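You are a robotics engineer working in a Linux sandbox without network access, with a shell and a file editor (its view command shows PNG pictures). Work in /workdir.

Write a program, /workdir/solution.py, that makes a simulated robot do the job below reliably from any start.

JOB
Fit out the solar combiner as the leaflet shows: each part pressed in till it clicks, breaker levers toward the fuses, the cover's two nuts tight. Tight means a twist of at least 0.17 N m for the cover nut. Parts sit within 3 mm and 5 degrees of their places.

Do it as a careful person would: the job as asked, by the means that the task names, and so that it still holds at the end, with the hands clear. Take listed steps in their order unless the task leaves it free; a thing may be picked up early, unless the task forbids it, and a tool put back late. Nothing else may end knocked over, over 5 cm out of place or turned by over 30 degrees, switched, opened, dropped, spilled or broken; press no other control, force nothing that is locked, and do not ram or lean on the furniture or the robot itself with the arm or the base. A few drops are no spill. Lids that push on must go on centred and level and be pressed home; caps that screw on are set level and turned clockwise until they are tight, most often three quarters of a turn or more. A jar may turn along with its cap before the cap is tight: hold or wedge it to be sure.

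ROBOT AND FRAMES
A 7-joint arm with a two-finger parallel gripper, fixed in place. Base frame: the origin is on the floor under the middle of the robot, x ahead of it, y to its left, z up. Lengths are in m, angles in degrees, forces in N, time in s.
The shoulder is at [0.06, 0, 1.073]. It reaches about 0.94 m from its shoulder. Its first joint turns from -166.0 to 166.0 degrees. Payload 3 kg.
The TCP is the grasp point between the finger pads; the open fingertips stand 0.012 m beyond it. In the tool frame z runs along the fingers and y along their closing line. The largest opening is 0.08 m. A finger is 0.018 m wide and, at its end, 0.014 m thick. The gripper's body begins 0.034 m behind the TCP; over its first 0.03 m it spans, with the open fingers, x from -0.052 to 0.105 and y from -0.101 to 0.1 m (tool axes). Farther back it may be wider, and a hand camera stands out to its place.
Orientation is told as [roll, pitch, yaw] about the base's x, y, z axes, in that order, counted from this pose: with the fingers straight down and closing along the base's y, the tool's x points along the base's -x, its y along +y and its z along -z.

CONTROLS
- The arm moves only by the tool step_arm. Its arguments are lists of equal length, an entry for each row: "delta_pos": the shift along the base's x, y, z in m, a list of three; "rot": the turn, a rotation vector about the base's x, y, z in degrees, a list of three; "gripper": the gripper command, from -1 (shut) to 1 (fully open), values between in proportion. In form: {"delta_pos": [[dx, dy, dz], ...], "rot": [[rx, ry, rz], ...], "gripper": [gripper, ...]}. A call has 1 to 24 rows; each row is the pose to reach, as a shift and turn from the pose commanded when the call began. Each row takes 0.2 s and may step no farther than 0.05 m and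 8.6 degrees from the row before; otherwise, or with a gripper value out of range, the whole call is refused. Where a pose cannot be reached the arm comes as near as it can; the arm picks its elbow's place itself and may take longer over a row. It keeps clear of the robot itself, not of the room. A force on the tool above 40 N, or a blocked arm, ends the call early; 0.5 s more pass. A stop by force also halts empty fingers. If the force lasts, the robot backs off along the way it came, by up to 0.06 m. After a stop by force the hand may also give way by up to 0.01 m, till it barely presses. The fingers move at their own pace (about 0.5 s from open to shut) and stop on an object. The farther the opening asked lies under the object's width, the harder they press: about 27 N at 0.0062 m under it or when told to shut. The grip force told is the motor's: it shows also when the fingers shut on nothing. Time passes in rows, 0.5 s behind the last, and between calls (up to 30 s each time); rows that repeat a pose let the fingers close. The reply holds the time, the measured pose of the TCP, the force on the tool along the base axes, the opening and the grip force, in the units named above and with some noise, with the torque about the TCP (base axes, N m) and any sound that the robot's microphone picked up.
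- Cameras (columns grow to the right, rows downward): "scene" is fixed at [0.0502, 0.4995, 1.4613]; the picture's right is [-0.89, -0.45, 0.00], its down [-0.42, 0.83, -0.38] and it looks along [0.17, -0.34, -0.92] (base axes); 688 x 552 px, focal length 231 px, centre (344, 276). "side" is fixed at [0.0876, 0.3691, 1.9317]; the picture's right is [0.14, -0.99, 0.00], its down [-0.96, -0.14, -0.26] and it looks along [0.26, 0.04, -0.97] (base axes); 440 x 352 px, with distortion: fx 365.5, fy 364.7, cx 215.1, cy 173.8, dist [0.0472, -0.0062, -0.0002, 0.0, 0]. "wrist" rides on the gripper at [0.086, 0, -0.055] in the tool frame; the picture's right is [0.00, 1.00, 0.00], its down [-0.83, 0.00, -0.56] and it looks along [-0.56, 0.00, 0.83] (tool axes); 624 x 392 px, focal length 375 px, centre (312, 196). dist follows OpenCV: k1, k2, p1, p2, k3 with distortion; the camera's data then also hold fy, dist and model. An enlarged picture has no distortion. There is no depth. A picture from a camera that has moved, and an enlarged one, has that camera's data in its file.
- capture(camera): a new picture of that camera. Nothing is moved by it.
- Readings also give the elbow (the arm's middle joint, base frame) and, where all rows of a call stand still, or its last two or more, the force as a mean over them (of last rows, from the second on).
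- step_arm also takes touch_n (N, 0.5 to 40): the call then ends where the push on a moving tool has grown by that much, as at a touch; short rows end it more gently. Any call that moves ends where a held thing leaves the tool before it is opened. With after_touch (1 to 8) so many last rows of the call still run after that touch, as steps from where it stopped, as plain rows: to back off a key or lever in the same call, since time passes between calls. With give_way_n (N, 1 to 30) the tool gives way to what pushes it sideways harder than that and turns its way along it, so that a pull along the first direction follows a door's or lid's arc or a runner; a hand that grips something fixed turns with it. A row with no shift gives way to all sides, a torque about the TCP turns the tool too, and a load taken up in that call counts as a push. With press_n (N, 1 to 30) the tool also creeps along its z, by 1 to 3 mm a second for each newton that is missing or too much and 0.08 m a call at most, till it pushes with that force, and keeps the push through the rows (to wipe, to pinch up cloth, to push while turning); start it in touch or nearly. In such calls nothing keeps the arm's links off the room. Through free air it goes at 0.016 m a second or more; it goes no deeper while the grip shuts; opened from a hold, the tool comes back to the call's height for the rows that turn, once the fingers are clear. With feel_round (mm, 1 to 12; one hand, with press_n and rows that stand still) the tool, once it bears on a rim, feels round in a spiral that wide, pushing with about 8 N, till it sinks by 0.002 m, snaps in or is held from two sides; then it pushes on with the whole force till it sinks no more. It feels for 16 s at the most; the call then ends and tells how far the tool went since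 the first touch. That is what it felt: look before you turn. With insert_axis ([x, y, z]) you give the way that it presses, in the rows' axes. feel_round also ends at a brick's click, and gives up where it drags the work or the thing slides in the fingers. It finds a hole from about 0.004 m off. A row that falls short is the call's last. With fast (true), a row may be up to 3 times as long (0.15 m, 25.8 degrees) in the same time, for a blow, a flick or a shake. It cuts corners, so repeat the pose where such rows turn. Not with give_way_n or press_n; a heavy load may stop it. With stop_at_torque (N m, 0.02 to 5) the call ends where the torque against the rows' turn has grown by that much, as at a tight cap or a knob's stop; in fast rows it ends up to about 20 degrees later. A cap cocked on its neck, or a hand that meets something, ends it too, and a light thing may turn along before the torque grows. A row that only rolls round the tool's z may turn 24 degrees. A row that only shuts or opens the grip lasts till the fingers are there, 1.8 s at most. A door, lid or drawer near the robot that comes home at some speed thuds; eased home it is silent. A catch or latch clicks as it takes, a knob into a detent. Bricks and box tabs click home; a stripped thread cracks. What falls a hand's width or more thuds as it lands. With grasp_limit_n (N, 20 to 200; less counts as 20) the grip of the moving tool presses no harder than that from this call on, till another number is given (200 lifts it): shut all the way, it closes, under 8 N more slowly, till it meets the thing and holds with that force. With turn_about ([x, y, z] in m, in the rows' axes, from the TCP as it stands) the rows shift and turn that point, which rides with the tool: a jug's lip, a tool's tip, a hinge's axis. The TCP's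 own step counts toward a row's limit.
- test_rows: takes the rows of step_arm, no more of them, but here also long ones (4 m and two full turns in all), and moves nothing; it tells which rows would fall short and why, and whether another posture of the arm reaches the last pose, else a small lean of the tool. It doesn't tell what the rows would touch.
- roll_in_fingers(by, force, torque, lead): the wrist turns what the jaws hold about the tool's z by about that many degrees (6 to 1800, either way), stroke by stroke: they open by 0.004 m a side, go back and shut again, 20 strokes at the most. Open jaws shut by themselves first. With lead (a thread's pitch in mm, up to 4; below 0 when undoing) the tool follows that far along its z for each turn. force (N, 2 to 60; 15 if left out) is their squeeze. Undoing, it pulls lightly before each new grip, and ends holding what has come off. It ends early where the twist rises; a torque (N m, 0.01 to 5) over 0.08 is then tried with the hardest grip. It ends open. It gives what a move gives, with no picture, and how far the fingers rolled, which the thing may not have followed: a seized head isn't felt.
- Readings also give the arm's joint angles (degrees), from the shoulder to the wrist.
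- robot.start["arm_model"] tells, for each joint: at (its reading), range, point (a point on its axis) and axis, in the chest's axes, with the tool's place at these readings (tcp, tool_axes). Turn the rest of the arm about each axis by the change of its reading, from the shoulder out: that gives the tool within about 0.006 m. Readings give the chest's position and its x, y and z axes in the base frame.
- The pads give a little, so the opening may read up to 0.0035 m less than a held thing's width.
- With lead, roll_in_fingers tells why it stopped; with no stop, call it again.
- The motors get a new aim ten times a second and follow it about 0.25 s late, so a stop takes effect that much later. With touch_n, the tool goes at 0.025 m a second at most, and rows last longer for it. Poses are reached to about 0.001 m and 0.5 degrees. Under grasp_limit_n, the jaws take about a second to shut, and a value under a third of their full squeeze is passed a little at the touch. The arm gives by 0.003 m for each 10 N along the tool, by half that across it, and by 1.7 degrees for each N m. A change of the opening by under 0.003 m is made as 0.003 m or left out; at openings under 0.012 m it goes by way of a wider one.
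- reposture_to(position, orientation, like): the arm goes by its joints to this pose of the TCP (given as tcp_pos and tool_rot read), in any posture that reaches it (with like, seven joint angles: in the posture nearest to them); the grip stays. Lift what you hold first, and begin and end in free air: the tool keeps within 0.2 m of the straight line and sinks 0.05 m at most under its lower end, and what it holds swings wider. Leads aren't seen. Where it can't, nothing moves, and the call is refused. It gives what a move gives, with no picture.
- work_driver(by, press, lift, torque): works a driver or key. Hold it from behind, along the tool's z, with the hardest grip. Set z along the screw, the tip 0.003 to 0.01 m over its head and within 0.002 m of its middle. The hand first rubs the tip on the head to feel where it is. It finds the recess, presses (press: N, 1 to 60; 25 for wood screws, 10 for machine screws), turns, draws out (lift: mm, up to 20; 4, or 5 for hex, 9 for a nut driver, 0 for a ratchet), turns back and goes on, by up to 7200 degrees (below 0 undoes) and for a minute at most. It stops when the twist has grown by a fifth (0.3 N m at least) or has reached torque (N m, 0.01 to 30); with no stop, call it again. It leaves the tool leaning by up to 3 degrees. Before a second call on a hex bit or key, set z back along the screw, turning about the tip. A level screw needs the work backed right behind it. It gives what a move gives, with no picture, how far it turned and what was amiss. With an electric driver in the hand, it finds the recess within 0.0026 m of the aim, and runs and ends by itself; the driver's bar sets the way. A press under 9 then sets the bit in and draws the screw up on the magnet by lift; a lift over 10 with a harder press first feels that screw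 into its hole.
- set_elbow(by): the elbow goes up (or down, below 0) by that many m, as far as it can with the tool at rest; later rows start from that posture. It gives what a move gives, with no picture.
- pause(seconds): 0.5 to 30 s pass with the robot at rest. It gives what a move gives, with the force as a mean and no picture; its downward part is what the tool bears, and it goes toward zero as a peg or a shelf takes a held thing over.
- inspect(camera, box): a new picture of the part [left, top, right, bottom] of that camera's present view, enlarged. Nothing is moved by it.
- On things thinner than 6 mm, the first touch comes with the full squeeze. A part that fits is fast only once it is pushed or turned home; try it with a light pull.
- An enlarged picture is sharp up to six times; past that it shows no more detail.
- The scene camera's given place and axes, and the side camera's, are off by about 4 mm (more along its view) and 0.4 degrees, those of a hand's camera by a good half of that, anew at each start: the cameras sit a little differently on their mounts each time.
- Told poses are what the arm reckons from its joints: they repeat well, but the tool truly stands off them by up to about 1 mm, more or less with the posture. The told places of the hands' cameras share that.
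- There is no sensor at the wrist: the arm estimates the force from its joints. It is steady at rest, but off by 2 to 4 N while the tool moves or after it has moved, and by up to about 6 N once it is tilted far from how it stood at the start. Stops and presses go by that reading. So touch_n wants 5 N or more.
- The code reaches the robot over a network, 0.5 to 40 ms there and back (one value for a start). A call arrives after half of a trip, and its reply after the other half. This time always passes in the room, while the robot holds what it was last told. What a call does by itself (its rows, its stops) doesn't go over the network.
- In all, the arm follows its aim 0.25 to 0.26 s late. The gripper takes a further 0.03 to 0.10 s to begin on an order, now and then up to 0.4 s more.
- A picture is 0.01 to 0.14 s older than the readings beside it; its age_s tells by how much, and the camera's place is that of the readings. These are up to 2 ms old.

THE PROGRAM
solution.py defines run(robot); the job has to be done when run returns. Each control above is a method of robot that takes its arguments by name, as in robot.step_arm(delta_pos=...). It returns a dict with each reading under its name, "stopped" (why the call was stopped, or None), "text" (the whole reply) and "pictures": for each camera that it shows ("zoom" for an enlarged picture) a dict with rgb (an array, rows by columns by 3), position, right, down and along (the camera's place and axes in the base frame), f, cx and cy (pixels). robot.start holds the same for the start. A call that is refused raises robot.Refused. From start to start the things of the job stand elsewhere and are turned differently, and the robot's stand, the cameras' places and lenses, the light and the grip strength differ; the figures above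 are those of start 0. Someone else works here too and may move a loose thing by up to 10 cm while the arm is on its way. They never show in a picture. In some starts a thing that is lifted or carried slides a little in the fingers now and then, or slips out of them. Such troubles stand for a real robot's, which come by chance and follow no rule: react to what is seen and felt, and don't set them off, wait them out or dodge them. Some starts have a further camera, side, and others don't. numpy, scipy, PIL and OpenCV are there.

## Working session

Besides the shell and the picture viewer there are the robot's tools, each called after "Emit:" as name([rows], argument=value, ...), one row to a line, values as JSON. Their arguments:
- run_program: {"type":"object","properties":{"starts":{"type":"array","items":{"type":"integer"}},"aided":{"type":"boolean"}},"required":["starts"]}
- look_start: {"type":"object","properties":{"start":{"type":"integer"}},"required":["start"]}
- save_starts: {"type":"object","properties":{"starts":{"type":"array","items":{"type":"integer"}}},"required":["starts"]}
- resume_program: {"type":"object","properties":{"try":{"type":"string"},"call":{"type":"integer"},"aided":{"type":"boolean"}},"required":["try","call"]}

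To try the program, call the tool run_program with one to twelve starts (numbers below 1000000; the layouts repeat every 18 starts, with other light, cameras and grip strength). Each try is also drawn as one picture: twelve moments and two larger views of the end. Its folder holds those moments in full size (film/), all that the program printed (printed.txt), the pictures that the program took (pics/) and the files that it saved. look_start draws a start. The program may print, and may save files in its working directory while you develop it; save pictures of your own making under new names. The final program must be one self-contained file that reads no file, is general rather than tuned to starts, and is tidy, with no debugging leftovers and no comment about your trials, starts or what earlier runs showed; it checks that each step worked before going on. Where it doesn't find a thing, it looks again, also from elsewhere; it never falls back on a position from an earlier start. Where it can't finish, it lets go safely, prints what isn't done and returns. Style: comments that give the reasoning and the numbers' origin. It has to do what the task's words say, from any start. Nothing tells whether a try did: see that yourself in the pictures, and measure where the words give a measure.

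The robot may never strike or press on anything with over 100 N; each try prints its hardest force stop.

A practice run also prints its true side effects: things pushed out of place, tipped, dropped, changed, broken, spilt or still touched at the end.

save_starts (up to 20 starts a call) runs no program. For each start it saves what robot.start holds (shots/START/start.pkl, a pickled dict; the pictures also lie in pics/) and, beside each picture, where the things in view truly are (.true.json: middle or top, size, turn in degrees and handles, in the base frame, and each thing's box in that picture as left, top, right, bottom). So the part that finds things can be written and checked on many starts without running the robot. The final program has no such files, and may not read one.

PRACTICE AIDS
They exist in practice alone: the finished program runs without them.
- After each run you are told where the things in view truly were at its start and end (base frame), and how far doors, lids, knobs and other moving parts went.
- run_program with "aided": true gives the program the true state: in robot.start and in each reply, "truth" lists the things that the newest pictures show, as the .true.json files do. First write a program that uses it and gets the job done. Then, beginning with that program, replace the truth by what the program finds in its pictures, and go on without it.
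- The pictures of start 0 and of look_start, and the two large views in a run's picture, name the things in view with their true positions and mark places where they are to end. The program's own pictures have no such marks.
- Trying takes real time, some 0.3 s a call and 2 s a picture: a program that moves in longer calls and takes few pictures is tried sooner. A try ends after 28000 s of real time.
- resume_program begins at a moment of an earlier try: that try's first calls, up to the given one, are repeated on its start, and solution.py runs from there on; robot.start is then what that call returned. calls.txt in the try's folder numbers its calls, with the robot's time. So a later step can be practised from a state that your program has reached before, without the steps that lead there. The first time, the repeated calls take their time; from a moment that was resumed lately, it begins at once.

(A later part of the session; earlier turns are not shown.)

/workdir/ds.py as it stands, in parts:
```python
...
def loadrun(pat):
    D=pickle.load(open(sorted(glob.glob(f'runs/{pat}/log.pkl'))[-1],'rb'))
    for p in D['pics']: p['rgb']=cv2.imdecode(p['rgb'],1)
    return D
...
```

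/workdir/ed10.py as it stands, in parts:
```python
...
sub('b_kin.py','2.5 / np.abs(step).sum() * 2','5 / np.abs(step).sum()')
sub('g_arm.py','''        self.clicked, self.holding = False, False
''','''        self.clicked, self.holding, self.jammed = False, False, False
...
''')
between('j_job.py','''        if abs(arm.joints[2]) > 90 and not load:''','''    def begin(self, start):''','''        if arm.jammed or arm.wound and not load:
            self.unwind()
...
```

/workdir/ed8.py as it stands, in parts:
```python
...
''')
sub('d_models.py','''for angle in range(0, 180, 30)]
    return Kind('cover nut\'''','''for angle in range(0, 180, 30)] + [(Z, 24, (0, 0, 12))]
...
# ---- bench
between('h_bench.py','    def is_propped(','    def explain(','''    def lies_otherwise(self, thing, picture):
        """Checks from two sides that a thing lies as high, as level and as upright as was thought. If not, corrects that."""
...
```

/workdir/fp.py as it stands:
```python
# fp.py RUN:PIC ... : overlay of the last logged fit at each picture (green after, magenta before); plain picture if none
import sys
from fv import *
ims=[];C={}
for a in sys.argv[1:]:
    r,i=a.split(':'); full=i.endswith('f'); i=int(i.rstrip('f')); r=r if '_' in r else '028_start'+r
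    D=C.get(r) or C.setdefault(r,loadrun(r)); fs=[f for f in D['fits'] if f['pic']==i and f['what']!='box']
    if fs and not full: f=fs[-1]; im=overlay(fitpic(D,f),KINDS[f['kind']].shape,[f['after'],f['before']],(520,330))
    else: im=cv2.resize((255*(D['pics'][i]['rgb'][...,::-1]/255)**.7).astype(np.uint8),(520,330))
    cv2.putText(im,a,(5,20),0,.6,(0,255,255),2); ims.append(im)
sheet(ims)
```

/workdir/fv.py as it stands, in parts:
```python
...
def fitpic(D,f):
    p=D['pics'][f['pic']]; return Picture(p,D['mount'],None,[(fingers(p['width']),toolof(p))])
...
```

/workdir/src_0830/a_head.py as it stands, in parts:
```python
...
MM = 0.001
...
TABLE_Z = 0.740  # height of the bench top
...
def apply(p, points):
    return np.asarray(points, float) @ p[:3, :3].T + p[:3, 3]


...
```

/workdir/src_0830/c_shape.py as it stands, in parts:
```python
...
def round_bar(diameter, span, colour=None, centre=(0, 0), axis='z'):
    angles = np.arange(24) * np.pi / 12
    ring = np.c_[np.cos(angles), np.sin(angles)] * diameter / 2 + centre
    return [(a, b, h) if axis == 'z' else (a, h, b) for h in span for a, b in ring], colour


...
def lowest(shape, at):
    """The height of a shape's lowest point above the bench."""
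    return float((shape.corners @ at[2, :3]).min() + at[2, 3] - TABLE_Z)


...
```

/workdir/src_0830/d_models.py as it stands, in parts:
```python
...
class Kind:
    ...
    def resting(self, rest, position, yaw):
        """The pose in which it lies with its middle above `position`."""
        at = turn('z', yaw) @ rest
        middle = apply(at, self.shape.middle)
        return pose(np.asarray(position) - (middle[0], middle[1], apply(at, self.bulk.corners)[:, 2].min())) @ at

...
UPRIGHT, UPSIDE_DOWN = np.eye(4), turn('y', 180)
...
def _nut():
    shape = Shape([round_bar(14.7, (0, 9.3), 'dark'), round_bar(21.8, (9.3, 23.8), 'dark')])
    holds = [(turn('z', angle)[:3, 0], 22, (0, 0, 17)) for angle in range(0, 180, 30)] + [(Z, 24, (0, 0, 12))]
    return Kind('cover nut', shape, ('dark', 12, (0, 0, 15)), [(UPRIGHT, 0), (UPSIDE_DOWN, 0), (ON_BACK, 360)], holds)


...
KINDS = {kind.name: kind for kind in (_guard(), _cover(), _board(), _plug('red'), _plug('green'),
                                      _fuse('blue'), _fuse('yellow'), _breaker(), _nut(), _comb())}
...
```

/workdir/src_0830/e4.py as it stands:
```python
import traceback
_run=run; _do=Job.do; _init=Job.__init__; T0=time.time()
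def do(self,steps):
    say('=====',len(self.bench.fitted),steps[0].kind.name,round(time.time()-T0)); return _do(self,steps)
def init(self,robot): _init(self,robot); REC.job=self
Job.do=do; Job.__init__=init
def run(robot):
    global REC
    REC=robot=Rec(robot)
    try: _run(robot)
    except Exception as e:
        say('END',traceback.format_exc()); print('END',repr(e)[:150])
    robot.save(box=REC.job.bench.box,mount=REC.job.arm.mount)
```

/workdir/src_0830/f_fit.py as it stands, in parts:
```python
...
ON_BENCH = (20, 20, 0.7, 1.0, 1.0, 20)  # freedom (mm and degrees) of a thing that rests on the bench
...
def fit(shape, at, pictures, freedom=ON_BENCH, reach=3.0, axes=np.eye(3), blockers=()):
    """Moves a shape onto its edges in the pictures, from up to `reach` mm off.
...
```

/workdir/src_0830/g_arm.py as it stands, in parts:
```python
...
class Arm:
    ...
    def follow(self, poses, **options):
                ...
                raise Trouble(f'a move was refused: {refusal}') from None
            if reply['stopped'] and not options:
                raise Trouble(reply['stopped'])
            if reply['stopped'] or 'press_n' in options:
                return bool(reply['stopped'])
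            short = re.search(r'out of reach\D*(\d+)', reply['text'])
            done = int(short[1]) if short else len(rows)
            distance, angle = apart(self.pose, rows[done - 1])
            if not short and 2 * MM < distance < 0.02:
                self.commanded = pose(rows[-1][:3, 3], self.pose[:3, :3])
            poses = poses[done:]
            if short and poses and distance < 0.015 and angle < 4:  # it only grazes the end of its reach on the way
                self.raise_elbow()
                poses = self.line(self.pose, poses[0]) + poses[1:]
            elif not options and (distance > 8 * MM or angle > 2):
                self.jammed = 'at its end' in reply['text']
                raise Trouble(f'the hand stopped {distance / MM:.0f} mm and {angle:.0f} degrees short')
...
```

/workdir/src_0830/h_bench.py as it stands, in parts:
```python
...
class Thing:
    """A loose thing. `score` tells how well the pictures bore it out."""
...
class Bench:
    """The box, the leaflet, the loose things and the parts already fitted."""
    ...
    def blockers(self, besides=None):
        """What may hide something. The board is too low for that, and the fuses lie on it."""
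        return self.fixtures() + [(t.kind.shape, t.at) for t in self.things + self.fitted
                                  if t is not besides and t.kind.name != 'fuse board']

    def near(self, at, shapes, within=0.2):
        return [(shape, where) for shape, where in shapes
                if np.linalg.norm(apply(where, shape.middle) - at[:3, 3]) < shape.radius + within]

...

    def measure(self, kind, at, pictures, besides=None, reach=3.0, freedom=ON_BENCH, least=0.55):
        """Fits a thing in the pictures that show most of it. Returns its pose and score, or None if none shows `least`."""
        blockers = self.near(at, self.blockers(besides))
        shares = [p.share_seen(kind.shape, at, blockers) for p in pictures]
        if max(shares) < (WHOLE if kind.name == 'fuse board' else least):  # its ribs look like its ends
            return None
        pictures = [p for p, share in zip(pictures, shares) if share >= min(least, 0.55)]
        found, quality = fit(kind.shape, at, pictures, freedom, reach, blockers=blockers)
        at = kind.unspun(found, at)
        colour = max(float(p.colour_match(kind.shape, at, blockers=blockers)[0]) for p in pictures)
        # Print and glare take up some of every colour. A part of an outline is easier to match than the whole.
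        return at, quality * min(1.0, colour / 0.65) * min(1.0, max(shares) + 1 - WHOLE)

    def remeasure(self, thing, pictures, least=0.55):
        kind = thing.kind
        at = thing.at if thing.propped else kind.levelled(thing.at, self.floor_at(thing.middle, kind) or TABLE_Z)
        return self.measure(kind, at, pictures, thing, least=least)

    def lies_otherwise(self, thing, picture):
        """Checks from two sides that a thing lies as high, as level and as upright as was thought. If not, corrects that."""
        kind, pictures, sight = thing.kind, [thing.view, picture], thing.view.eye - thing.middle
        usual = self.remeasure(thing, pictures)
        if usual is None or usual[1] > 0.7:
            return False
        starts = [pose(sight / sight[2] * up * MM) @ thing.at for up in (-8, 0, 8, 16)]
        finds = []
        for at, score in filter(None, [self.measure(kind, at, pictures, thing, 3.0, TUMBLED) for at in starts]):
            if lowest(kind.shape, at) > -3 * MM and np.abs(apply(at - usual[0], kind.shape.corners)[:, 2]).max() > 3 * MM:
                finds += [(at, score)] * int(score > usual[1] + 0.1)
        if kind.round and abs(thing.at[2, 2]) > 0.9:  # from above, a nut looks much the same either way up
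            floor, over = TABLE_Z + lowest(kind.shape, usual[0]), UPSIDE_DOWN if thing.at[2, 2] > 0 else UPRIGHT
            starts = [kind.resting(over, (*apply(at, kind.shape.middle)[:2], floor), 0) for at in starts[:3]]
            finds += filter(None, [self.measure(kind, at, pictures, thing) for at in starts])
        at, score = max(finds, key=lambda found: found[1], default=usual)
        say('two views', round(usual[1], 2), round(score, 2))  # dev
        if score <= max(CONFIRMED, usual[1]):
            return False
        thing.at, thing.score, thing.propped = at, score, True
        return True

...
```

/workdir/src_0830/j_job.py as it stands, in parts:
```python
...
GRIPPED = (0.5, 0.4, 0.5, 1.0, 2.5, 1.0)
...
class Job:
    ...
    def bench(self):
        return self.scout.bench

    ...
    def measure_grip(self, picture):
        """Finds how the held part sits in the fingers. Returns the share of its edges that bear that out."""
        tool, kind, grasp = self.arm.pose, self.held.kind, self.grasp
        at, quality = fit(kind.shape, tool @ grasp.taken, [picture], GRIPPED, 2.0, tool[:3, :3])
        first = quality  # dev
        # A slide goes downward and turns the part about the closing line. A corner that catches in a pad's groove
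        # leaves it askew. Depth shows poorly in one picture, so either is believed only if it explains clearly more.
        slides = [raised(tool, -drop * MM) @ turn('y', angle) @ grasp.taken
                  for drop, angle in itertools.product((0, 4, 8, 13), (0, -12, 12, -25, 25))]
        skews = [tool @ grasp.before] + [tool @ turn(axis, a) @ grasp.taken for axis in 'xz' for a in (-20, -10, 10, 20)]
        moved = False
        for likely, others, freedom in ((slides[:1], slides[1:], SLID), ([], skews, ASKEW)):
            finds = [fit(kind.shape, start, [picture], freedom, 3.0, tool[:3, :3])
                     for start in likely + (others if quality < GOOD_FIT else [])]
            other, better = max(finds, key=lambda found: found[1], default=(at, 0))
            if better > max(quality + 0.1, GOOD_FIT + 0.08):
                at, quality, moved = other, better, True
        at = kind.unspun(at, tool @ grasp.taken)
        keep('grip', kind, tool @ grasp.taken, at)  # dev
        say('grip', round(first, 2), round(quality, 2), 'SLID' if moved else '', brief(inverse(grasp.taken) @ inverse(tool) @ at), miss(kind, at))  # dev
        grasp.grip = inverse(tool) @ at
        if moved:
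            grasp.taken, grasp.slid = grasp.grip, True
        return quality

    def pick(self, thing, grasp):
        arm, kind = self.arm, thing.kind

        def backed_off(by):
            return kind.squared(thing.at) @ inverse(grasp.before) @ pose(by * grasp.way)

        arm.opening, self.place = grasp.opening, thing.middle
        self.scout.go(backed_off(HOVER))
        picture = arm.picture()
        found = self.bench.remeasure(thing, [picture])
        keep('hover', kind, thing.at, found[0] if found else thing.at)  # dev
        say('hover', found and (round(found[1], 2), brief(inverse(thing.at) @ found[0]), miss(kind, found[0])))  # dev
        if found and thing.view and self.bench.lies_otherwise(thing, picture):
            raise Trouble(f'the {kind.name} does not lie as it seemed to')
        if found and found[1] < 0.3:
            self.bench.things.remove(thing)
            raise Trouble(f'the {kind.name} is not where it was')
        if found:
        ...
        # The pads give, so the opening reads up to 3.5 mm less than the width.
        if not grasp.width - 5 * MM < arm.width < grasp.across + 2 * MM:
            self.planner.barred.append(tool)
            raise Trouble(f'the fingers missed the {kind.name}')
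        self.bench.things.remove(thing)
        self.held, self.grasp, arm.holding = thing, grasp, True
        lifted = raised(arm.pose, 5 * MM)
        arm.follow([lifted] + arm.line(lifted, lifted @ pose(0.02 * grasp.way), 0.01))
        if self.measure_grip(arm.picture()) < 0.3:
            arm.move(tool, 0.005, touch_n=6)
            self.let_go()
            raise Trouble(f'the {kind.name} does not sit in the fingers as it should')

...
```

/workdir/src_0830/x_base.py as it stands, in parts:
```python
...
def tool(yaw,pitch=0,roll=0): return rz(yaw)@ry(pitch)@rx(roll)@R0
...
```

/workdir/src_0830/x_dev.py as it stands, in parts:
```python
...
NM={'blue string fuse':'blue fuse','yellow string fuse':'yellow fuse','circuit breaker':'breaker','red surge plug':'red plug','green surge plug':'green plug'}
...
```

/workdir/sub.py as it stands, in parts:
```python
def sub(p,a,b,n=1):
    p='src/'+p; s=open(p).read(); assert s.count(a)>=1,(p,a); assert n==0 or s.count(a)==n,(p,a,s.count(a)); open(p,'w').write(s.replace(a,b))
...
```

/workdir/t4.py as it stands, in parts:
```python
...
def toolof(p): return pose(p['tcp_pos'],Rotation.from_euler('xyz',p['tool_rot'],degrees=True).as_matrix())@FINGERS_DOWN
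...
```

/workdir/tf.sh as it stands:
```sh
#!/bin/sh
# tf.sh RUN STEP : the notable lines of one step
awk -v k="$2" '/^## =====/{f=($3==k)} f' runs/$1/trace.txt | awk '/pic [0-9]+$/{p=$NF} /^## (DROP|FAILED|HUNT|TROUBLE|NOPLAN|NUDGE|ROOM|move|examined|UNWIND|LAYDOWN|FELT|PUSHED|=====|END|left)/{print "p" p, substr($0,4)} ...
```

```bash
cd /workdir && cat > ed11.py <<'E'
from sub import *
sub('g_arm.py',"if not short and 2 * MM < distance < 0.02:","if options and not short and 2 * MM < distance < 0.02:")
sub('j_job.py',"""        at, quality = fit(kind.shape, tool @ grasp.taken, [picture], GRIPPED, 2.0, tool[:3, :3])
""","""        blockers = self.bench.near(tool, self.bench.blockers(), 0.1)
        at, quality = fit(kind.shape, tool @ grasp.taken, [picture], GRIPPED, 2.0, tool[:3, :3], blockers)
""")
sub('j_job.py',"fit(kind.shape, start, [picture], freedom, 3.0, tool[:3, :3])","fit(kind.shape, start, [picture], freedom, 3.0, tool[:3, :3], blockers)")
sub('d_models.py',"round_bar(21.8, (9.3, 23.8), 'dark')])","round_bar(21.8, (9.3, 23.8), 'dark')], spacing=1.6)")
E
python3 ed11.py; ./build.sh src/x_dev.py src/e4.py; cat fv.py; for r in 024 025; do for s in runs/${r}_start*; do grep -B3 -A4 "two views 0.[34]" $s/trace.txt | grep '^##' | cut -c1-150 | sed "s/^/${s: -2} /"; done; done 2>/dev/null | head -40
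```

```text
# fv.py RUN [list | fit indices...] : overlays of logged fits (green = after, red = before)
import sys
from t4 import *
def fitpic(D,f):
    p=D['pics'][f['pic']]; return Picture(p,D['mount'],None,[(fingers(p['width']),toolof(p))])
def overlay(P,sh,ats,size=(620,400),gamma=.7):
    pts=[P.project(apply(at,sh.point[sh.edges(at,P.eye)])) for at in ats]; a=np.vstack(pts); a=a[P.shows(a,-10)]
    lo,hi=a.min(0)-12,a.max(0)+12; k=min(size[0]/(hi-lo)[0],size[1]/(hi-lo)[1]); c=(lo+hi)/2
    M=np.array([[k,0,size[0]/2-k*c[0]],[0,k,size[1]/2-k*c[1]]])
    im=cv2.warpAffine((255*(P.rgb[...,::-1].clip(0,255)/255)**gamma).astype(np.uint8),M,size,flags=cv2.INTER_CUBIC)
    for q,col in zip(pts,[(0,255,0),(255,0,255)]):
        for x,y in q*k+M[:,2]: cv2.circle(im,(round(x),round(y)),1,col,-1)
    return im
def sheet(ims,n=3):
    while len(ims)%n and len(ims)>n: ims.append(ims[0]*0)
    cv2.imwrite('v/p.png',np.vstack([np.hstack(ims[k:k+n]) for k in range(0,len(ims),n)]))
if __name__=='__main__':
    D=loadrun(sys.argv[1])
    if len(sys.argv)==2: print(' '.join(f"{i}:{f['what'][0]}{(f['kind'] or '')[-4:]}" for i,f in enumerate(D['fits']) if f['what']!='box'))
    else:
        ims=[]
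        for i in map(int,sys.argv[2:]):
            f=D['fits'][i]; im=overlay(fitpic(D,f),KINDS[f['kind']].shape if f['kind'] else BOX,[f['after']]); cv2.putText(im,str(i),(5,20),0,.7,(0,255,255),2); ims.append(im)
        sheet(ims)
40 ## hover (0.75, '[-0.9, -0.8, -0.1][0.2, 1.0, -0.0]', 'true-est [-0.4, 0.7, 0.2] z 0.752 tilt 0')
40 ## two views 0.34 0.69 0.3
47 ## hover (0.55, '[-0.8, 0.3, 0.3][-0.3, -0.8, 0.5]', 'true-est [-0.7, -1.0, 0.5] z 0.746 tilt 90')
47 ## two views 0.48 0.64 12.4
47 ## TROUBLE the comb bar lies on something
55 ## hover (0.68, '[-1.4, -0.1, -1.2][-0.4, 0.3, -0.0]', 'true-est [-1.0, -0.0, 0.2] z 0.746 tilt 90')
55 ## two views 0.47 0.57
55 ## TROUBLE the comb bar does not lie as it seemed to
59 ## hover (0.0, '[0.3, 2.1, 0.2][3.1, -0.0, 0.0]', 'true-est [64.3, -9.1, -0.0] z 0.749 tilt 90')
59 ## two views 0.43 0.43
59 ## TROUBLE the green plug is not where it was
```

```bash
cd /workdir && N=40 sh tf.sh 028_start65 14; N=30 sh tf.sh 028_start66 14; python3 fp.py 65:403 65:412 65:413 66:450 66:448 66:449
```

```text
p ===== 14 cover nut 2954
p401 examined cover nut [(0.61,'te [-0.2,-0.3,0.4] z 0.751 tilt 90')]
p401 move cover nut -20 55 22 False from [-430,-146,10]
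p403 TROUBLE the cover nut does not sit in the fingers as it should
p405 examined cover nut [(0.67,'te [0.5,-1.4,0.7] z 0.751 tilt 90')]
p405 move cover nut -19 55 22 False from [-429,-145,10]
p407 TROUBLE the cover nut does not sit in the fingers as it should
p409 examined cover nut [(0.71,'te [1.4,-0.6,0.7] z 0.751 tilt 90')]
p409 move cover nut -20 55 22 False from [-429,-144,10]
p411 TROUBLE the cover nut does not sit in the fingers as it should
p413 examined cover nut [(0.53,'te [0,-0.5,-0.9] z 0.751 tilt 90')]
p413 move cover nut 0 0 22 True from [-429,-143,12]
p415 TROUBLE the cover nut has slid too far in the fingers
p415 LAYDOWN 45 [496.2,-139.9,740.1][0.6,-0.7,-89.9]
p415 TROUBLE stopped in row 18: the force on the tool passed its limit at 41 N (the readings are from after the stop); the commanded pose is
p415 TROUBLE the hand stopped 13 mm and 2 degrees short
p415 TROUBLE the hand stopped 13 mm and 0 degrees short
p415 TROUBLE the hand stopped 13 mm and 0 degrees short
p415 FAILED 14 the hand stopped 13 mm and 0 degrees short
p415 END Traceback (most recent call last):
p ===== 14 cover nut 4336
p443 examined cover nut [(0.42,'te [-5.9,-3.3,0.2] z 0.751 tilt 90')]
p444 examined cover nut [(0.49,'te [0.3,-0.5,0.6] z 0.751 tilt 90')]
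p444 move cover nut 50 50 24 False from [160,-88,10]
p448 examined cover nut [(0.51,'te [0.1,-0.4,0.3] z 0.751 tilt 90')]
p448 move cover nut -30 45 22 False from [244,-83,11]
p450 TROUBLE the cover nut does not sit in the fingers as it should
p452 examined cover nut [(0.51,'te [0.4,-0.2,0.4] z 0.751 tilt 90')]
p452 move cover nut 50 -25 22 False from [245,-82,11]
p455 DROP cover nut [254,-66,35] pic 455
p455 UNWIND [17,35,31,105,146,-31,26]
p458 examined cover nut [(0.58,'te [0.4,2.4,0.1] z 0.752 tilt 180')]
p458 move cover nut 0 0 22 True from [200,-33,12]
p459 TROUBLE the cover nut does not lie as it seemed to
p461 examined cover nut [(0.54,'te [-0.3,-0.3,0.5] z 0.752 tilt 180')]
p461 move cover nut 50 -25 22 False from [201,-31,11]
p465 examined cover nut [(0.52,'te [0.2,-0.3,0.3] z 0.751 tilt 90')]
p465 move cover nut -20 55 22 False from [241,-21,11]
p467 TROUBLE the cover nut does not sit in the fingers as it should
p469 examined cover nut [(0.54,'te [0.2,-0.7,0.8] z 0.751 tilt 90')]
p469 move cover nut -21 55 22 False from [242,-21,10]
p471 TROUBLE the cover nut does not sit in the fingers as it should
p473 examined cover nut [(0.5,'te [-0.2,-0.2,0.3] z 0.751 tilt 90')]
p473 move cover nut -20 55 22 False from [241,-20,11]
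p475 TROUBLE the cover nut does not sit in the fingers as it should
p477 examined cover nut [(0.47,'te [0.1,-1,0.7] z 0.751 tilt 90')]
p477 move cover nut -21 55 22 False from [241,-19,10]
p479 TROUBLE the cover nut does not sit in the fingers as it should
p481 examined cover nut [(0.57,'te [-0.5,-0.4,0.5] z 0.751 tilt 90')]
p481 move cover nut -21 55 22 False from [241,-20,10]
```

View /workdir/v/p.png

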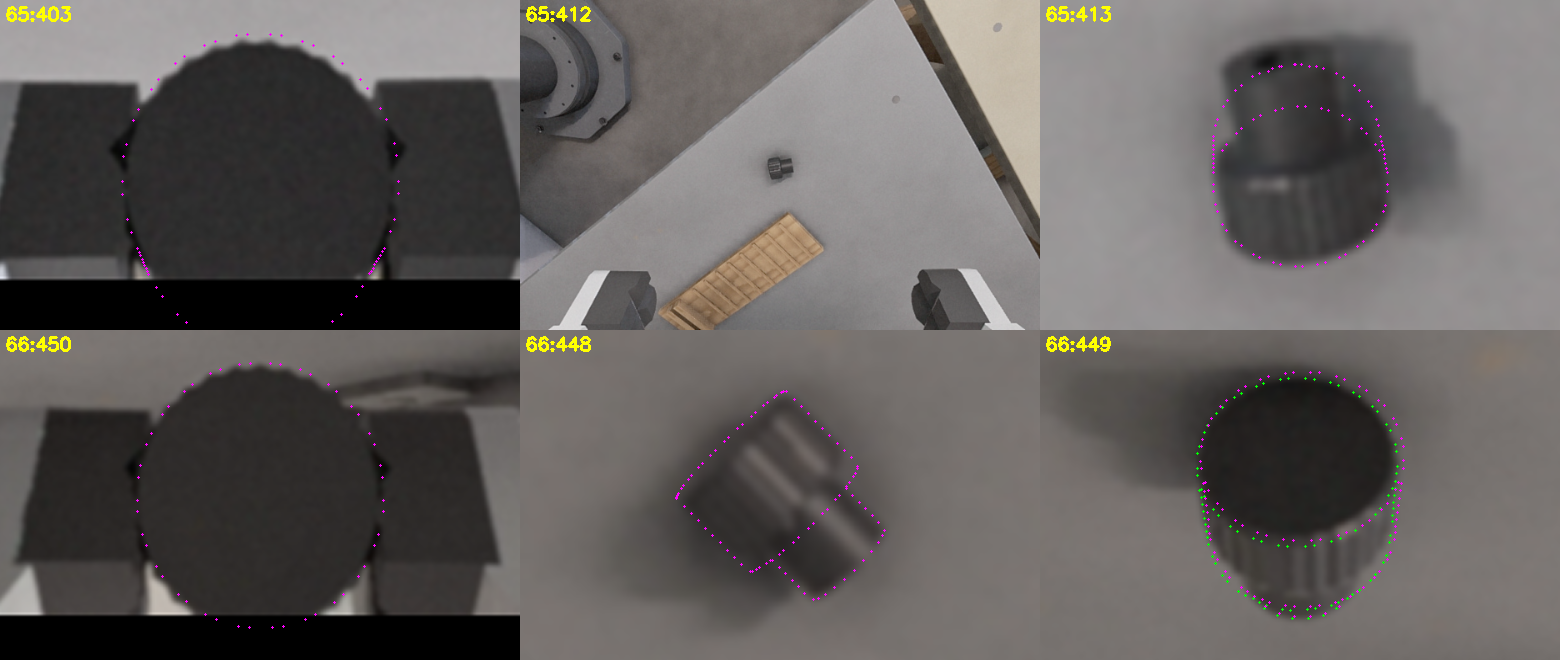

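```bash
cd /workdir && cat > ed12.py <<'E'
from sub import *
sub('h_bench.py',"""        if kind.round and abs(thing.at[2, 2]) > 0.9:  # from above, a nut looks much the same either way up
            floor, over = TABLE_Z + lowest(kind.shape, usual[0]), UPSIDE_DOWN if thing.at[2, 2] > 0 else UPRIGHT
            starts = [kind.resting(over, (*apply(at, kind.shape.middle)[:2], floor), 0) for at in starts[:3]]
            finds += filter(None, [self.measure(kind, at, pictures, thing) for at in starts])
""","""        if kind.round:  # from one side, a nut looks much the same whichever way it lies
            floor = TABLE_Z + lowest(kind.shape, usual[0])
            for rest, period in kind.rests:
                others = [kind.resting(rest, (*apply(at, kind.shape.middle)[:2], floor), yaw)
                          for at in (starts[1:2] if period else starts[:3]) for yaw in range(0, period or 1, 30)]
                finds += filter(None, [self.measure(kind, at, pictures, thing) for at in others
                                       if at[:3, 2] @ thing.at[:3, 2] < 0.8])
""")
E
python3 ed12.py; ./build.sh src/x_dev.py src/e4.py; cat > t37.py <<'E'
# two-view check and grip quality on all logged nut picks
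from fv import *
import glob
lib.say=lambda *a:LOG.append(a); lib.keep=lambda *a:None
K=KINDS['cover nut']
for r in sorted(sum([glob.glob(f'runs/{p}_start*') for p in sys.argv[1:]],[])):
    try: D=loadrun(r[5:])
    except Exception: continue
    F=[f for f in D['fits'] if f['kind']=='cover nut']; look=None; out=[]
    for i,f in enumerate(F):
        if f['what']=='look': look=f
        if f['what']=='hover' and look:
            B=Bench(D['box']); t=Thing(K,f['before'],.6); t.view=fitpic(D,look); B.things=[t]; LOG=[]; t0=time.time()
            ch=B.lies_otherwise(t,fitpic(D,f)); T=[x for x in D['pics'][f['pic']]['truth'] if x['name']=='cover nut']
            T=min(T,key=lambda x:np.linalg.norm(t.middle-x['centre'])) if T else {'tilt':-99}
            est=np.degrees(np.arccos(t.at[2,2].clip(-1,1))); look=None
            out.append(f"{f['pic']}:{LOG[0][1:] if LOG else ''}{'CH' if ch else ''}{' BAD %d/%d'%(est,T['tilt']) if abs(est-T['tilt'])>20 else ''}".replace(' ','').replace('np.float64',''))
        if f['what']=='grip' and F[i-1]['what']=='hover':
            P=fitpic(D,f); out.append('g%.2f'%fit(K.shape,f['before'],[P],GRIPPED,2.0,toolof(D['pics'][f['pic']])[:3,:3])[1])
    print(r[5:],' '.join(out),flush=True)
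E
python3 t37.py 028 025
```

```text
025_start48 112:(0.62,0.37) g0.60 122:(0.64,0.36) g0.81 g0.66 131:(0.68,0.33) g0.77
025_start49 116:(0.53,0.64)CH g0.72 g0.73 125:(0.68,0.32) g0.59 g0.73
025_start50 129:(0.65,0.32) g0.62 135:(0.66,0.35) g0.74
025_start51 106:(0.64,0.39) g0.60 116:(0.63,0.31) g0.61 g0.75 125:(0.65,0.35) g0.64
025_start52 106: g0.75 g0.68 115:(0.67,0.36) g0.61
025_start53 130:((0.55),(0.48)) g0.74 140:(0.66,0.33) g0.70 146:(0.63,0.36) g0.73
025_start54 115: g0.62 121:(0.68,0.34) g0.65
025_start55 125:(0.61,0.32) g0.69 g0.63 134:(0.61,0.34) g0.64 g0.74
025_start56 111:(0.66,0.36) g0.64 117:(0.65,0.34) g0.68
025_start57 
025_start58 146: g0.61 152: g0.78
025_start59 121:(0.64,0.33) g0.61 127:(0.67,0.34) g0.61
028_start60 273:(0.62,0.34) g0.70 279:(0.6,0.36) g0.32 283:(0.66,0.36) g0.59 g0.63
028_start61 487:(0.66,0.31) g0.68
028_start62 170:(0.63,0.35) g0.65 176:(0.61,0.33) g0.65
028_start63 184:(0.7,0.35) g0.63 g0.68 193:(0.65,0.32) g0.68
028_start64 156:(0.66,0.3) g0.64 162:(0.63,0.39) g0.65
028_start65 396: g0.66 402:(0.59,0.39) g0.99 406:(0.62,0.35) g0.99 410:(0.67,0.34) g0.98 414:(0.4,0.59)CH g0.40
028_start66 406:(0.63,0.33) g0.63 429:(0.63,0.36) g0.75 435:(0.68,0.38) g0.73 g0.66 445:(0.42,0.31) g0.65 449:(0.52,0.36) g0.95 453:(0.49,0.35) g0.64 459:(0.35,0.54)CH 462:(0.54,0.41) g0.76 466:(0.48,0.32) g0.97 470:(0.53,0.4) g0.95 474:(0.52,0.4) g0.97 478:(0.48,0.31) g0.97 482:(0.53,0.29) g0.98
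028_start67 194:(0.63,0.32) g0.61 215:(0.68,0.31) g0.52 g0.71 224:(0.62,0.31) g0.64 230:(0.61,0.42) g0.73 236:(0.37,0.5)CH 239:(0.58,0.42) g0.76 243:(0.64,0.37) g0.87 249:(0.62,0.41) g0.68 253:(0.63,0.34) g0.92 257:(0.61,0.38) g0.56
028_start68 168:(0.67,0.33) g0.70 175:(0.65,0.32) g0.68
028_start69 274:(0.65,0.39) g0.73 286: g0.92 295:(0.64,0.33) g0.50 301:(0.65,0.34) g0.75 307: g0.65 311:(0.51,0.36) g0.68 315:(0.53,0.35) g0.92 319:(0.51,0.36) g0.90 325:(0.5,0.35) g0.64 330:(0.55,0.36) g0.91 334:(0.52,0.39) g0.65 338:(0.7,0.35) g0.74 344:(0.68,0.35) g0.72
028_start70 333: g0.75 339:(0.67,0.32) g0.72 345:(0.67,0.33) g0.72 351:(0.64,0.36) g0.76 g0.67
028_start71 156:((0.5),(0.36)) g0.72 161:(0.32,0.25) 190:(0.6,0.32) g0.55 200:(0.7,0.32) g0.68 206:(0.69,0.33) g0.71
```

```bash
cd /workdir && grep -A12 "pic 115$" runs/025_start49/trace.txt | grep '^##' | cut -c1-170; grep -A8 "pic 280$" runs/028_start60/trace.txt | grep '^##' | cut -c1-170;  python3 fp.py 025_start49:116 60:280 69:296 69:128 60:105 71:161
```

```text
## examined cover nut [(0.78, 'true-est [-0.7, 0.5, 0.1] z 0.752 tilt 0')]
## move cover nut -36 -35 22 False from [54.0, -147.0, 12.0]
## hover (0.68, '[0.8, 2.8, 0.3][-1.1, 1.1, 0.0]', 'true-est [0.7, -2.3, -0.2] z 0.752 tilt 0')
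## two views 0.58 0.28
## grip 0.71 0.71  [-0.6, -0.5, 0.5][-1.6, 1.5, 0.0] true-est [0.8, -2.8, 0.0] z 0.776 tilt 0
## grip 0.28 0.28  [-0.1, -0.1, -0.3][-0.3, 0.2, 0.0] true-est [1.6, -3.3, -16.9] z 0.759 tilt 2
## TROUBLE the cover nut does not sit in the fingers as it should
```

View /workdir/v/p.png

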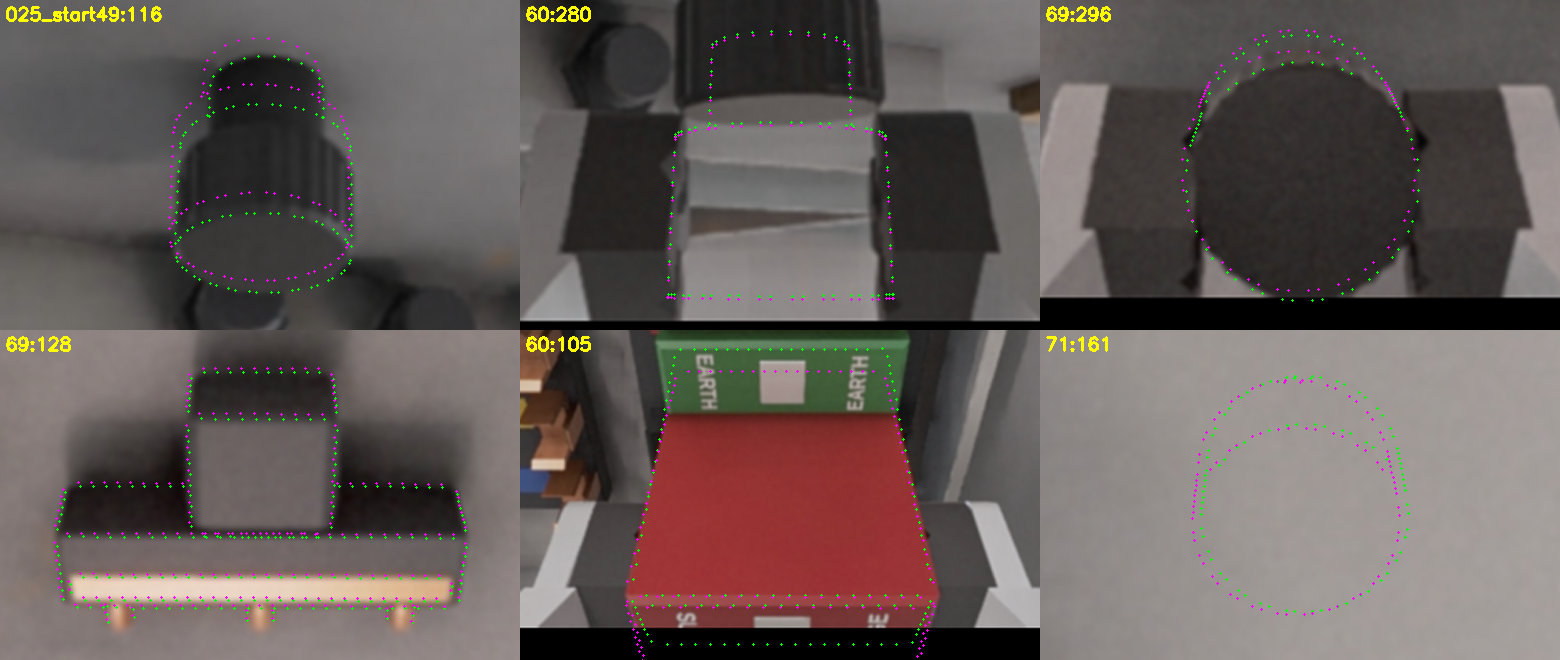

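```bash
cd /workdir && cat > ed13.py <<'E'
from sub import *
sub('h_bench.py',"""    def measure(self, kind, at, pictures, besides=None, reach=3.0, freedom=ON_BENCH, least=0.55):
        \"\"\"Fits a thing in the pictures that show most of it. Returns its pose and score, or None if none shows `least`.\"\"\"
""","""    def measure(self, kind, at, pictures, besides=None, reach=3.0, freedom=ON_BENCH, least=0.55, credit=0.0):
        \"\"\"Fits a thing in the pictures that show most of it. Returns its pose and score, or None if none shows `least`.

        credit: how far its colour is taken for granted, since glare may blot it out.
        \"\"\"
""")
sub('h_bench.py',"quality * min(1.0, colour / 0.65) *","quality * np.clip(colour / 0.65, credit, 1.0) *")
sub('h_bench.py',"def remeasure(self, thing, pictures, least=0.55):","def remeasure(self, thing, pictures, least=0.55, credit=0.0):")
sub('h_bench.py',"return self.measure(kind, at, pictures, thing, least=least)","return self.measure(kind, at, pictures, thing, least=least, credit=credit)")
sub('j_job.py',"found = self.bench.remeasure(thing, [picture])","found = self.bench.remeasure(thing, [picture], credit=0.55)")
E
python3 ed13.py; ./build.sh src/x_dev.py src/e4.py; cat > t38.py <<'E'
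# grip quality with blockers and hover scores with credit, on logged runs
from fv import *
import glob,collections
lib.say=lambda *a:None; lib.keep=lambda *a:None
G=collections.defaultdict(list); H=collections.defaultdict(list)
for r in sorted(sum([glob.glob(f'runs/{p}_start*') for p in sys.argv[1:]],[])):
    try: D=loadrun(r[5:])
    except Exception: continue
    F=D['fits']; fitted=[]
    for i,f in enumerate(F):
        if not f['kind']: continue
        K=KINDS[f['kind']]; B=Bench(D['box']); B.fitted=fitted
        if f['what']=='left': fitted.append(Thing(K,f['after'],1))
        if f['what'] not in('grip','hover'): continue
        p=D['pics'][f['pic']]; P=fitpic(D,f)
        T=[x for x in p['truth'] if NM.get(x['name'],x['name'])==f['kind']]
        if f['what']=='grip':
            tool=toolof(p); at,q=fit(K.shape,f['before'],[P],GRIPPED,2.0,tool[:3,:3],B.near(tool,B.blockers(),.1))
        else:
            m=B.remeasure(Thing(K,f['before'],.6),[P],credit=.55)
            if not m: continue
            at,q=m
        d=min([np.linalg.norm(apply(at,K.bulk.middle)-x['centre']) for x in T] or [np.nan])*1000
        (G if f['what']=='grip' else H)[f['kind'].split()[-1]].append((round(float(q),2),round(float(d),1),r[-2:]+':'+str(f['pic']),F[i-1]['what'][0]))
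for n,v in G.items(): print('grip',n,len(v),'good-low',sorted(x for x in v if x[1]<2)[:4],'bad-high',sorted([x for x in v if x[1]>5])[-3:])
for n,v in H.items(): print('hover',n,len(v),'good-low',sorted(x[:3] for x in v if x[1]<2)[:3],'bad-high',sorted([x[:3] for x in v if x[1]>8])[-3:])
E
python3 t38.py 028 025
```

```text
grip plug 550 good-low [(0.47, 0.8, '60:18', 't'), (0.5, 1.4, '59:46', 'g'), (0.57, 0.2, '68:52', 't'), (0.57, 1.4, '66:32', 't')] bad-high [(0.45, 6.8, '60:141', 'g'), (0.47, 16.2, '63:60', 't'), (0.62, 6.4, '67:19', 't')]
grip breaker 262 good-low [(0.13, 1.4, '65:86', 'h'), (0.46, 1.3, '62:102', 'h'), (0.57, 0.8, '62:90', 'h'), (0.58, 0.6, '48:51', 'h')] bad-high [(0.66, 5.8, '67:114', 'h'), (0.71, 12.3, '65:112', 'g'), (0.75, 5.3, '60:166', 'g')]
grip bar 110 good-low [(0.31, 1.9, '63:123', 'h'), (0.55, 1.6, '50:82', 'h'), (0.69, 1.3, '51:65', 'h'), (0.71, 1.6, '69:123', 'h')] bad-high [(0.78, 5.3, '63:134', 'g'), (0.95, 5.8, '50:83', 'g')]
grip fuse 324 good-low [(0.57, 1.5, '70:277', 'h'), (0.66, 0.9, '68:112', 'h'), (0.7, 1.4, '48:89', 'h'), (0.7, 1.7, '68:110', 'g')] bad-high [(0.66, 7.3, '70:278', 'g')]
grip guard 79 good-low [(0.71, 0.4, '59:110', 'h'), (0.72, 1.1, '55:114', 'h'), (0.72, 1.1, '65:234', 'h'), (0.73, 0.5, '49:105', 'h')] bad-high [(0.54, 5.3, '48:108', 'g')]
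grip nut 208 good-low [(0.5, 1.3, '69:296', 'h'), (0.52, 0.6, '67:216', 'h'), (0.55, 1.1, '71:191', 'h'), (0.56, 0.6, '67:217', 'g')] bad-high [(0.32, 17.3, '60:280', 'h'), (0.4, 6.2, '65:415', 'h')]
grip cover 73 good-low [(0.72, 0.2, '55:121', 'g'), (0.72, 0.5, '55:120', 'h'), (0.72, 0.5, '58:141', 'h'), (0.72, 0.6, '66:423', 'h')] bad-high []
hover plug 263 good-low [(0.63, 1.5, '54:24'), (0.65, 0.8, '52:27'), (0.65, 1.1, '53:41')] bad-high [(0.28, 22.3, '68:18'), (0.3, 9.2, '58:71'), (0.33, 20.8, '53:34')]
hover breaker 108 good-low [(0.65, 0.7, '50:63'), (0.65, 1.0, '65:130'), (0.67, 1.3, '65:127')] bad-high [(0.13, 20.8, '60:186'), (0.19, 16.1, '69:91'), (0.2, 22.6, '65:110')]
hover bar 59 good-low [(0.39, 1.7, '69:147'), (0.4, 1.0, '69:154'), (0.4, 1.1, '69:157')] bad-high []
hover fuse 126 good-low [(0.54, 1.2, '70:276'), (0.59, 0.7, '48:91'), (0.62, 1.7, '70:289')] bad-high [(0.73, 8.5, '71:100'), (0.73, 9.1, '51:79'), (0.76, 8.3, '48:88')]
hover guard 37 good-low [(0.54, 1.2, '69:268'), (0.73, 1.7, '48:103'), (0.76, 1.3, '66:400')] bad-high [(0.2, 19.6, '69:259'), (0.36, 10.3, '69:241')]
hover nut 97 good-low [(0.26, 1.2, '67:236'), (0.43, 0.7, '69:274'), (0.43, 1.0, '64:162')] bad-high [(0.02, 66.9, '71:161')]
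hover cover 29 good-low [(0.72, 1.5, '69:280'), (0.76, 0.7, '62:164'), (0.81, 0.7, '70:322')] bad-high [(0.53, 37.1, '68:162'), (0.55, 34.5, '68:156'), (0.56, 35.6, '64:150')]
```

```bash
cd /workdir && sed -i 's/if self.measure_grip(arm.picture()) < 0.3:/if self.measure_grip(arm.picture()) < 0.35:/' src/j_job.py; N=14 sh tf.sh 028_start68 13; grep -A4 "pic 156$" runs/028_start68/trace.txt | grep '^##' | cut -c1-170; N=16 sh tf.sh 028_start65 12; python3 fp.py 68:156 65:256f 65:257f 65:258f 70:78f 70:80f
```

```text
p ===== 13 cover nut 916
p167 examined cover nut [(0.69,'te [0.4,-0.7,0.1] z 0.752 tilt 0')]
p167 move cover nut 0 0 22 True from [206,43,12]
p170 DROP cover nut [-50,20,145] pic 170
p172 HUNT cover nut (0.48,'[4.8,44.5,111][33.6,-49.7,55]','te [-0.2,-1.8,-5.5] z 0.852 tilt 0')
p173 examined cover nut []
p174 examined cover nut [(0.68,'te [0.2,-0.5,0.3] z 0.752 tilt 0')]
p174 move cover nut 0 0 22 True from [-532,-44,12]
p179 left te [-0,-0.3,-1] z 0.852 tilt 0
## hover (0.58, '[-0.3, -0.4, 0.1][-0.7, 0.5, 0.8]', 'true-est [0.8, 1.9, -0.1] z 0.822 tilt 2')
## two views 0.59 0.59
p ===== 12 clear cover 2299
p253 examined clear cover [(0.7,'te [-0.5,-0.3,-0.6] z 0.787 tilt 0')]
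p253 move clear cover 0 0 30 True from [306,-69,84]
p256 DROP clear cover [0,0,131] pic 256
p258 HUNT clear cover ((0.3),'[88.5,27.8,51.9][-31.1,8.7,99.3]','te [2.8,12.2,-10.9] z 0.823 tilt 16')
p261 HUNT clear cover ((0.3),'[87.8,28.5,50.8][-8.5,-29,-76.8]','te [3.1,11.4,-9.9] z 0.823 tilt 16')
p276 HUNT clear cover ((0.3),'[31.5,40.8,47.3][-32.4,-8.2,-143.9]','te [29.6,7.2,-7.5] z 0.823 tilt 16')
p279 HUNT clear cover ((0.44),'[54,44.1,41.5][-24.1,-12.1,-158.5]','te [11.9,5,-3.5] z 0.823 tilt 16')
p279 TROUBLE no clear cover is to be seen
p295 HUNT clear cover ((0.27),'[28.9,38.4,48.9][-33.9,-8.5,-141.5]','te [31.6,8.8,-8.6] z 0.823 tilt 16')
p298 HUNT clear cover ((0.31),'[32.2,40.3,47.2][-6.6,24.4,32.1]','te [29.1,7.6,-7.4] z 0.823 tilt 16')
p298 TROUBLE no clear cover is to be seen
p314 HUNT clear cover ((0.34),'[40.9,42.5,44.7][-7.3,21,26]','te [22.5,6.3,-5.8] z 0.823 tilt 16')
p317 HUNT clear cover ((0.31),'[32.9,40.5,47.1][-31.9,-8.7,-144.5]','te [28.6,7.4,-7.4] z 0.823 tilt 16')
p317 TROUBLE no clear cover is to be seen
p333 HUNT clear cover ((0.4),'[53.7,47.1,39.8][-7.7,19.9,25.1]','te [10.5,1.6,-1.2] z 0.823 tilt 16')
```

View /workdir/v/p.png

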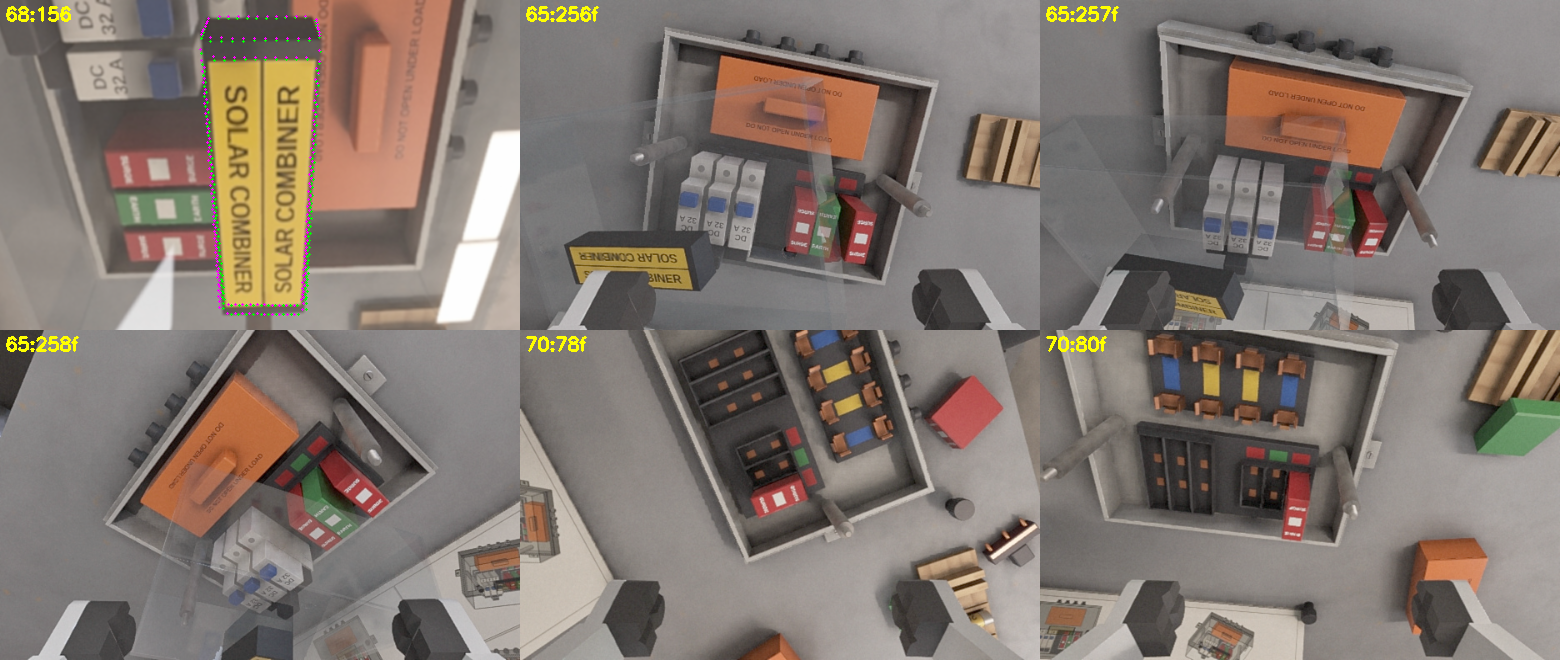

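```bash
cd /workdir && N=12 sh tf.sh 028_start68 14; N=10 sh tf.sh 028_start61 11;  python3 fp.py 68:192f 68:193f 68:194f 68:170f 68:171f 68:173f
```

```text
p ===== 14 cover nut 1212
p194 HUNT cover nut ((0.41),'[-94.5,-74.3,56][21.7,137.9,-97.1]','te [-8.5,85.2,59.9] z 0.852 tilt 0')
p194 TROUBLE no cover nut is to be seen
p209 HUNT cover nut (0.35,'[-27.2,-13.7,114.2][37.7,-17.4,-10.1]','te [31.4,54.2,-11.2] z 0.852 tilt 0')
p209 TROUBLE no cover nut is to be seen
p224 HUNT cover nut ((0.35),'[-97.3,-73,49.9][23.2,131,-98.8]','te [-6.1,84.2,65.2] z 0.852 tilt 0')
p224 TROUBLE no cover nut is to be seen
p239 HUNT cover nut ((0.37),'[-99.6,-82.5,25.9][-8,29.9,-144.9]','te [-5.8,86.3,75] z 0.852 tilt 0')
p239 TROUBLE no cover nut is to be seen
p254 HUNT cover nut (0.34,'[-28.9,-13.5,113.9][29.9,35.7,-124.5]','te [30.9,54.2,-11.5] z 0.852 tilt 0')
p254 TROUBLE no cover nut is to be seen
p269 HUNT cover nut (0.36,'[-27.5,-14.7,114.3][40.5,0.8,-58.7]','te [31.3,54.8,-11.7] z 0.852 tilt 0')
p ===== 11 fuse guard 3898
p338 examined fuse guard [(0.78,'te [0.1,0.8,0.5] z 0.766 tilt 0')]
p338 move fuse guard 0 0 49 True from [-281,122,25]
p341 DROP fuse guard [-1,-52,127] pic 341
p343 HUNT fuse guard (0.33,'[-48.5,-43.5,56.7][25.9,7.8,34.3]','te [-1.1,2.6,-13.2] z 0.807 tilt 90')
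p346 HUNT fuse guard (0.3,'[-38.3,-56.3,46.8][16.7,-55.6,-135]','te [5.6,-9.2,1.4] z 0.807 tilt 90')
p361 HUNT fuse guard (0.31,'[-48.8,-44.2,57][-9,33,-142.4]','te [-0.3,3.2,-13.7] z 0.807 tilt 90')
p364 HUNT fuse guard (0.3,'[-35,-61.5,52.1][19.6,-63.6,-132.5]','te [3.5,-5.7,-1.7] z 0.807 tilt 90')
p364 TROUBLE no fuse guard is to be seen
p380 HUNT fuse guard (0.29,'[-44.7,-40.2,55.5][26.6,5.6,33.8]','te [-3.9,-0.1,-11.9] z 0.807 tilt 90')
```

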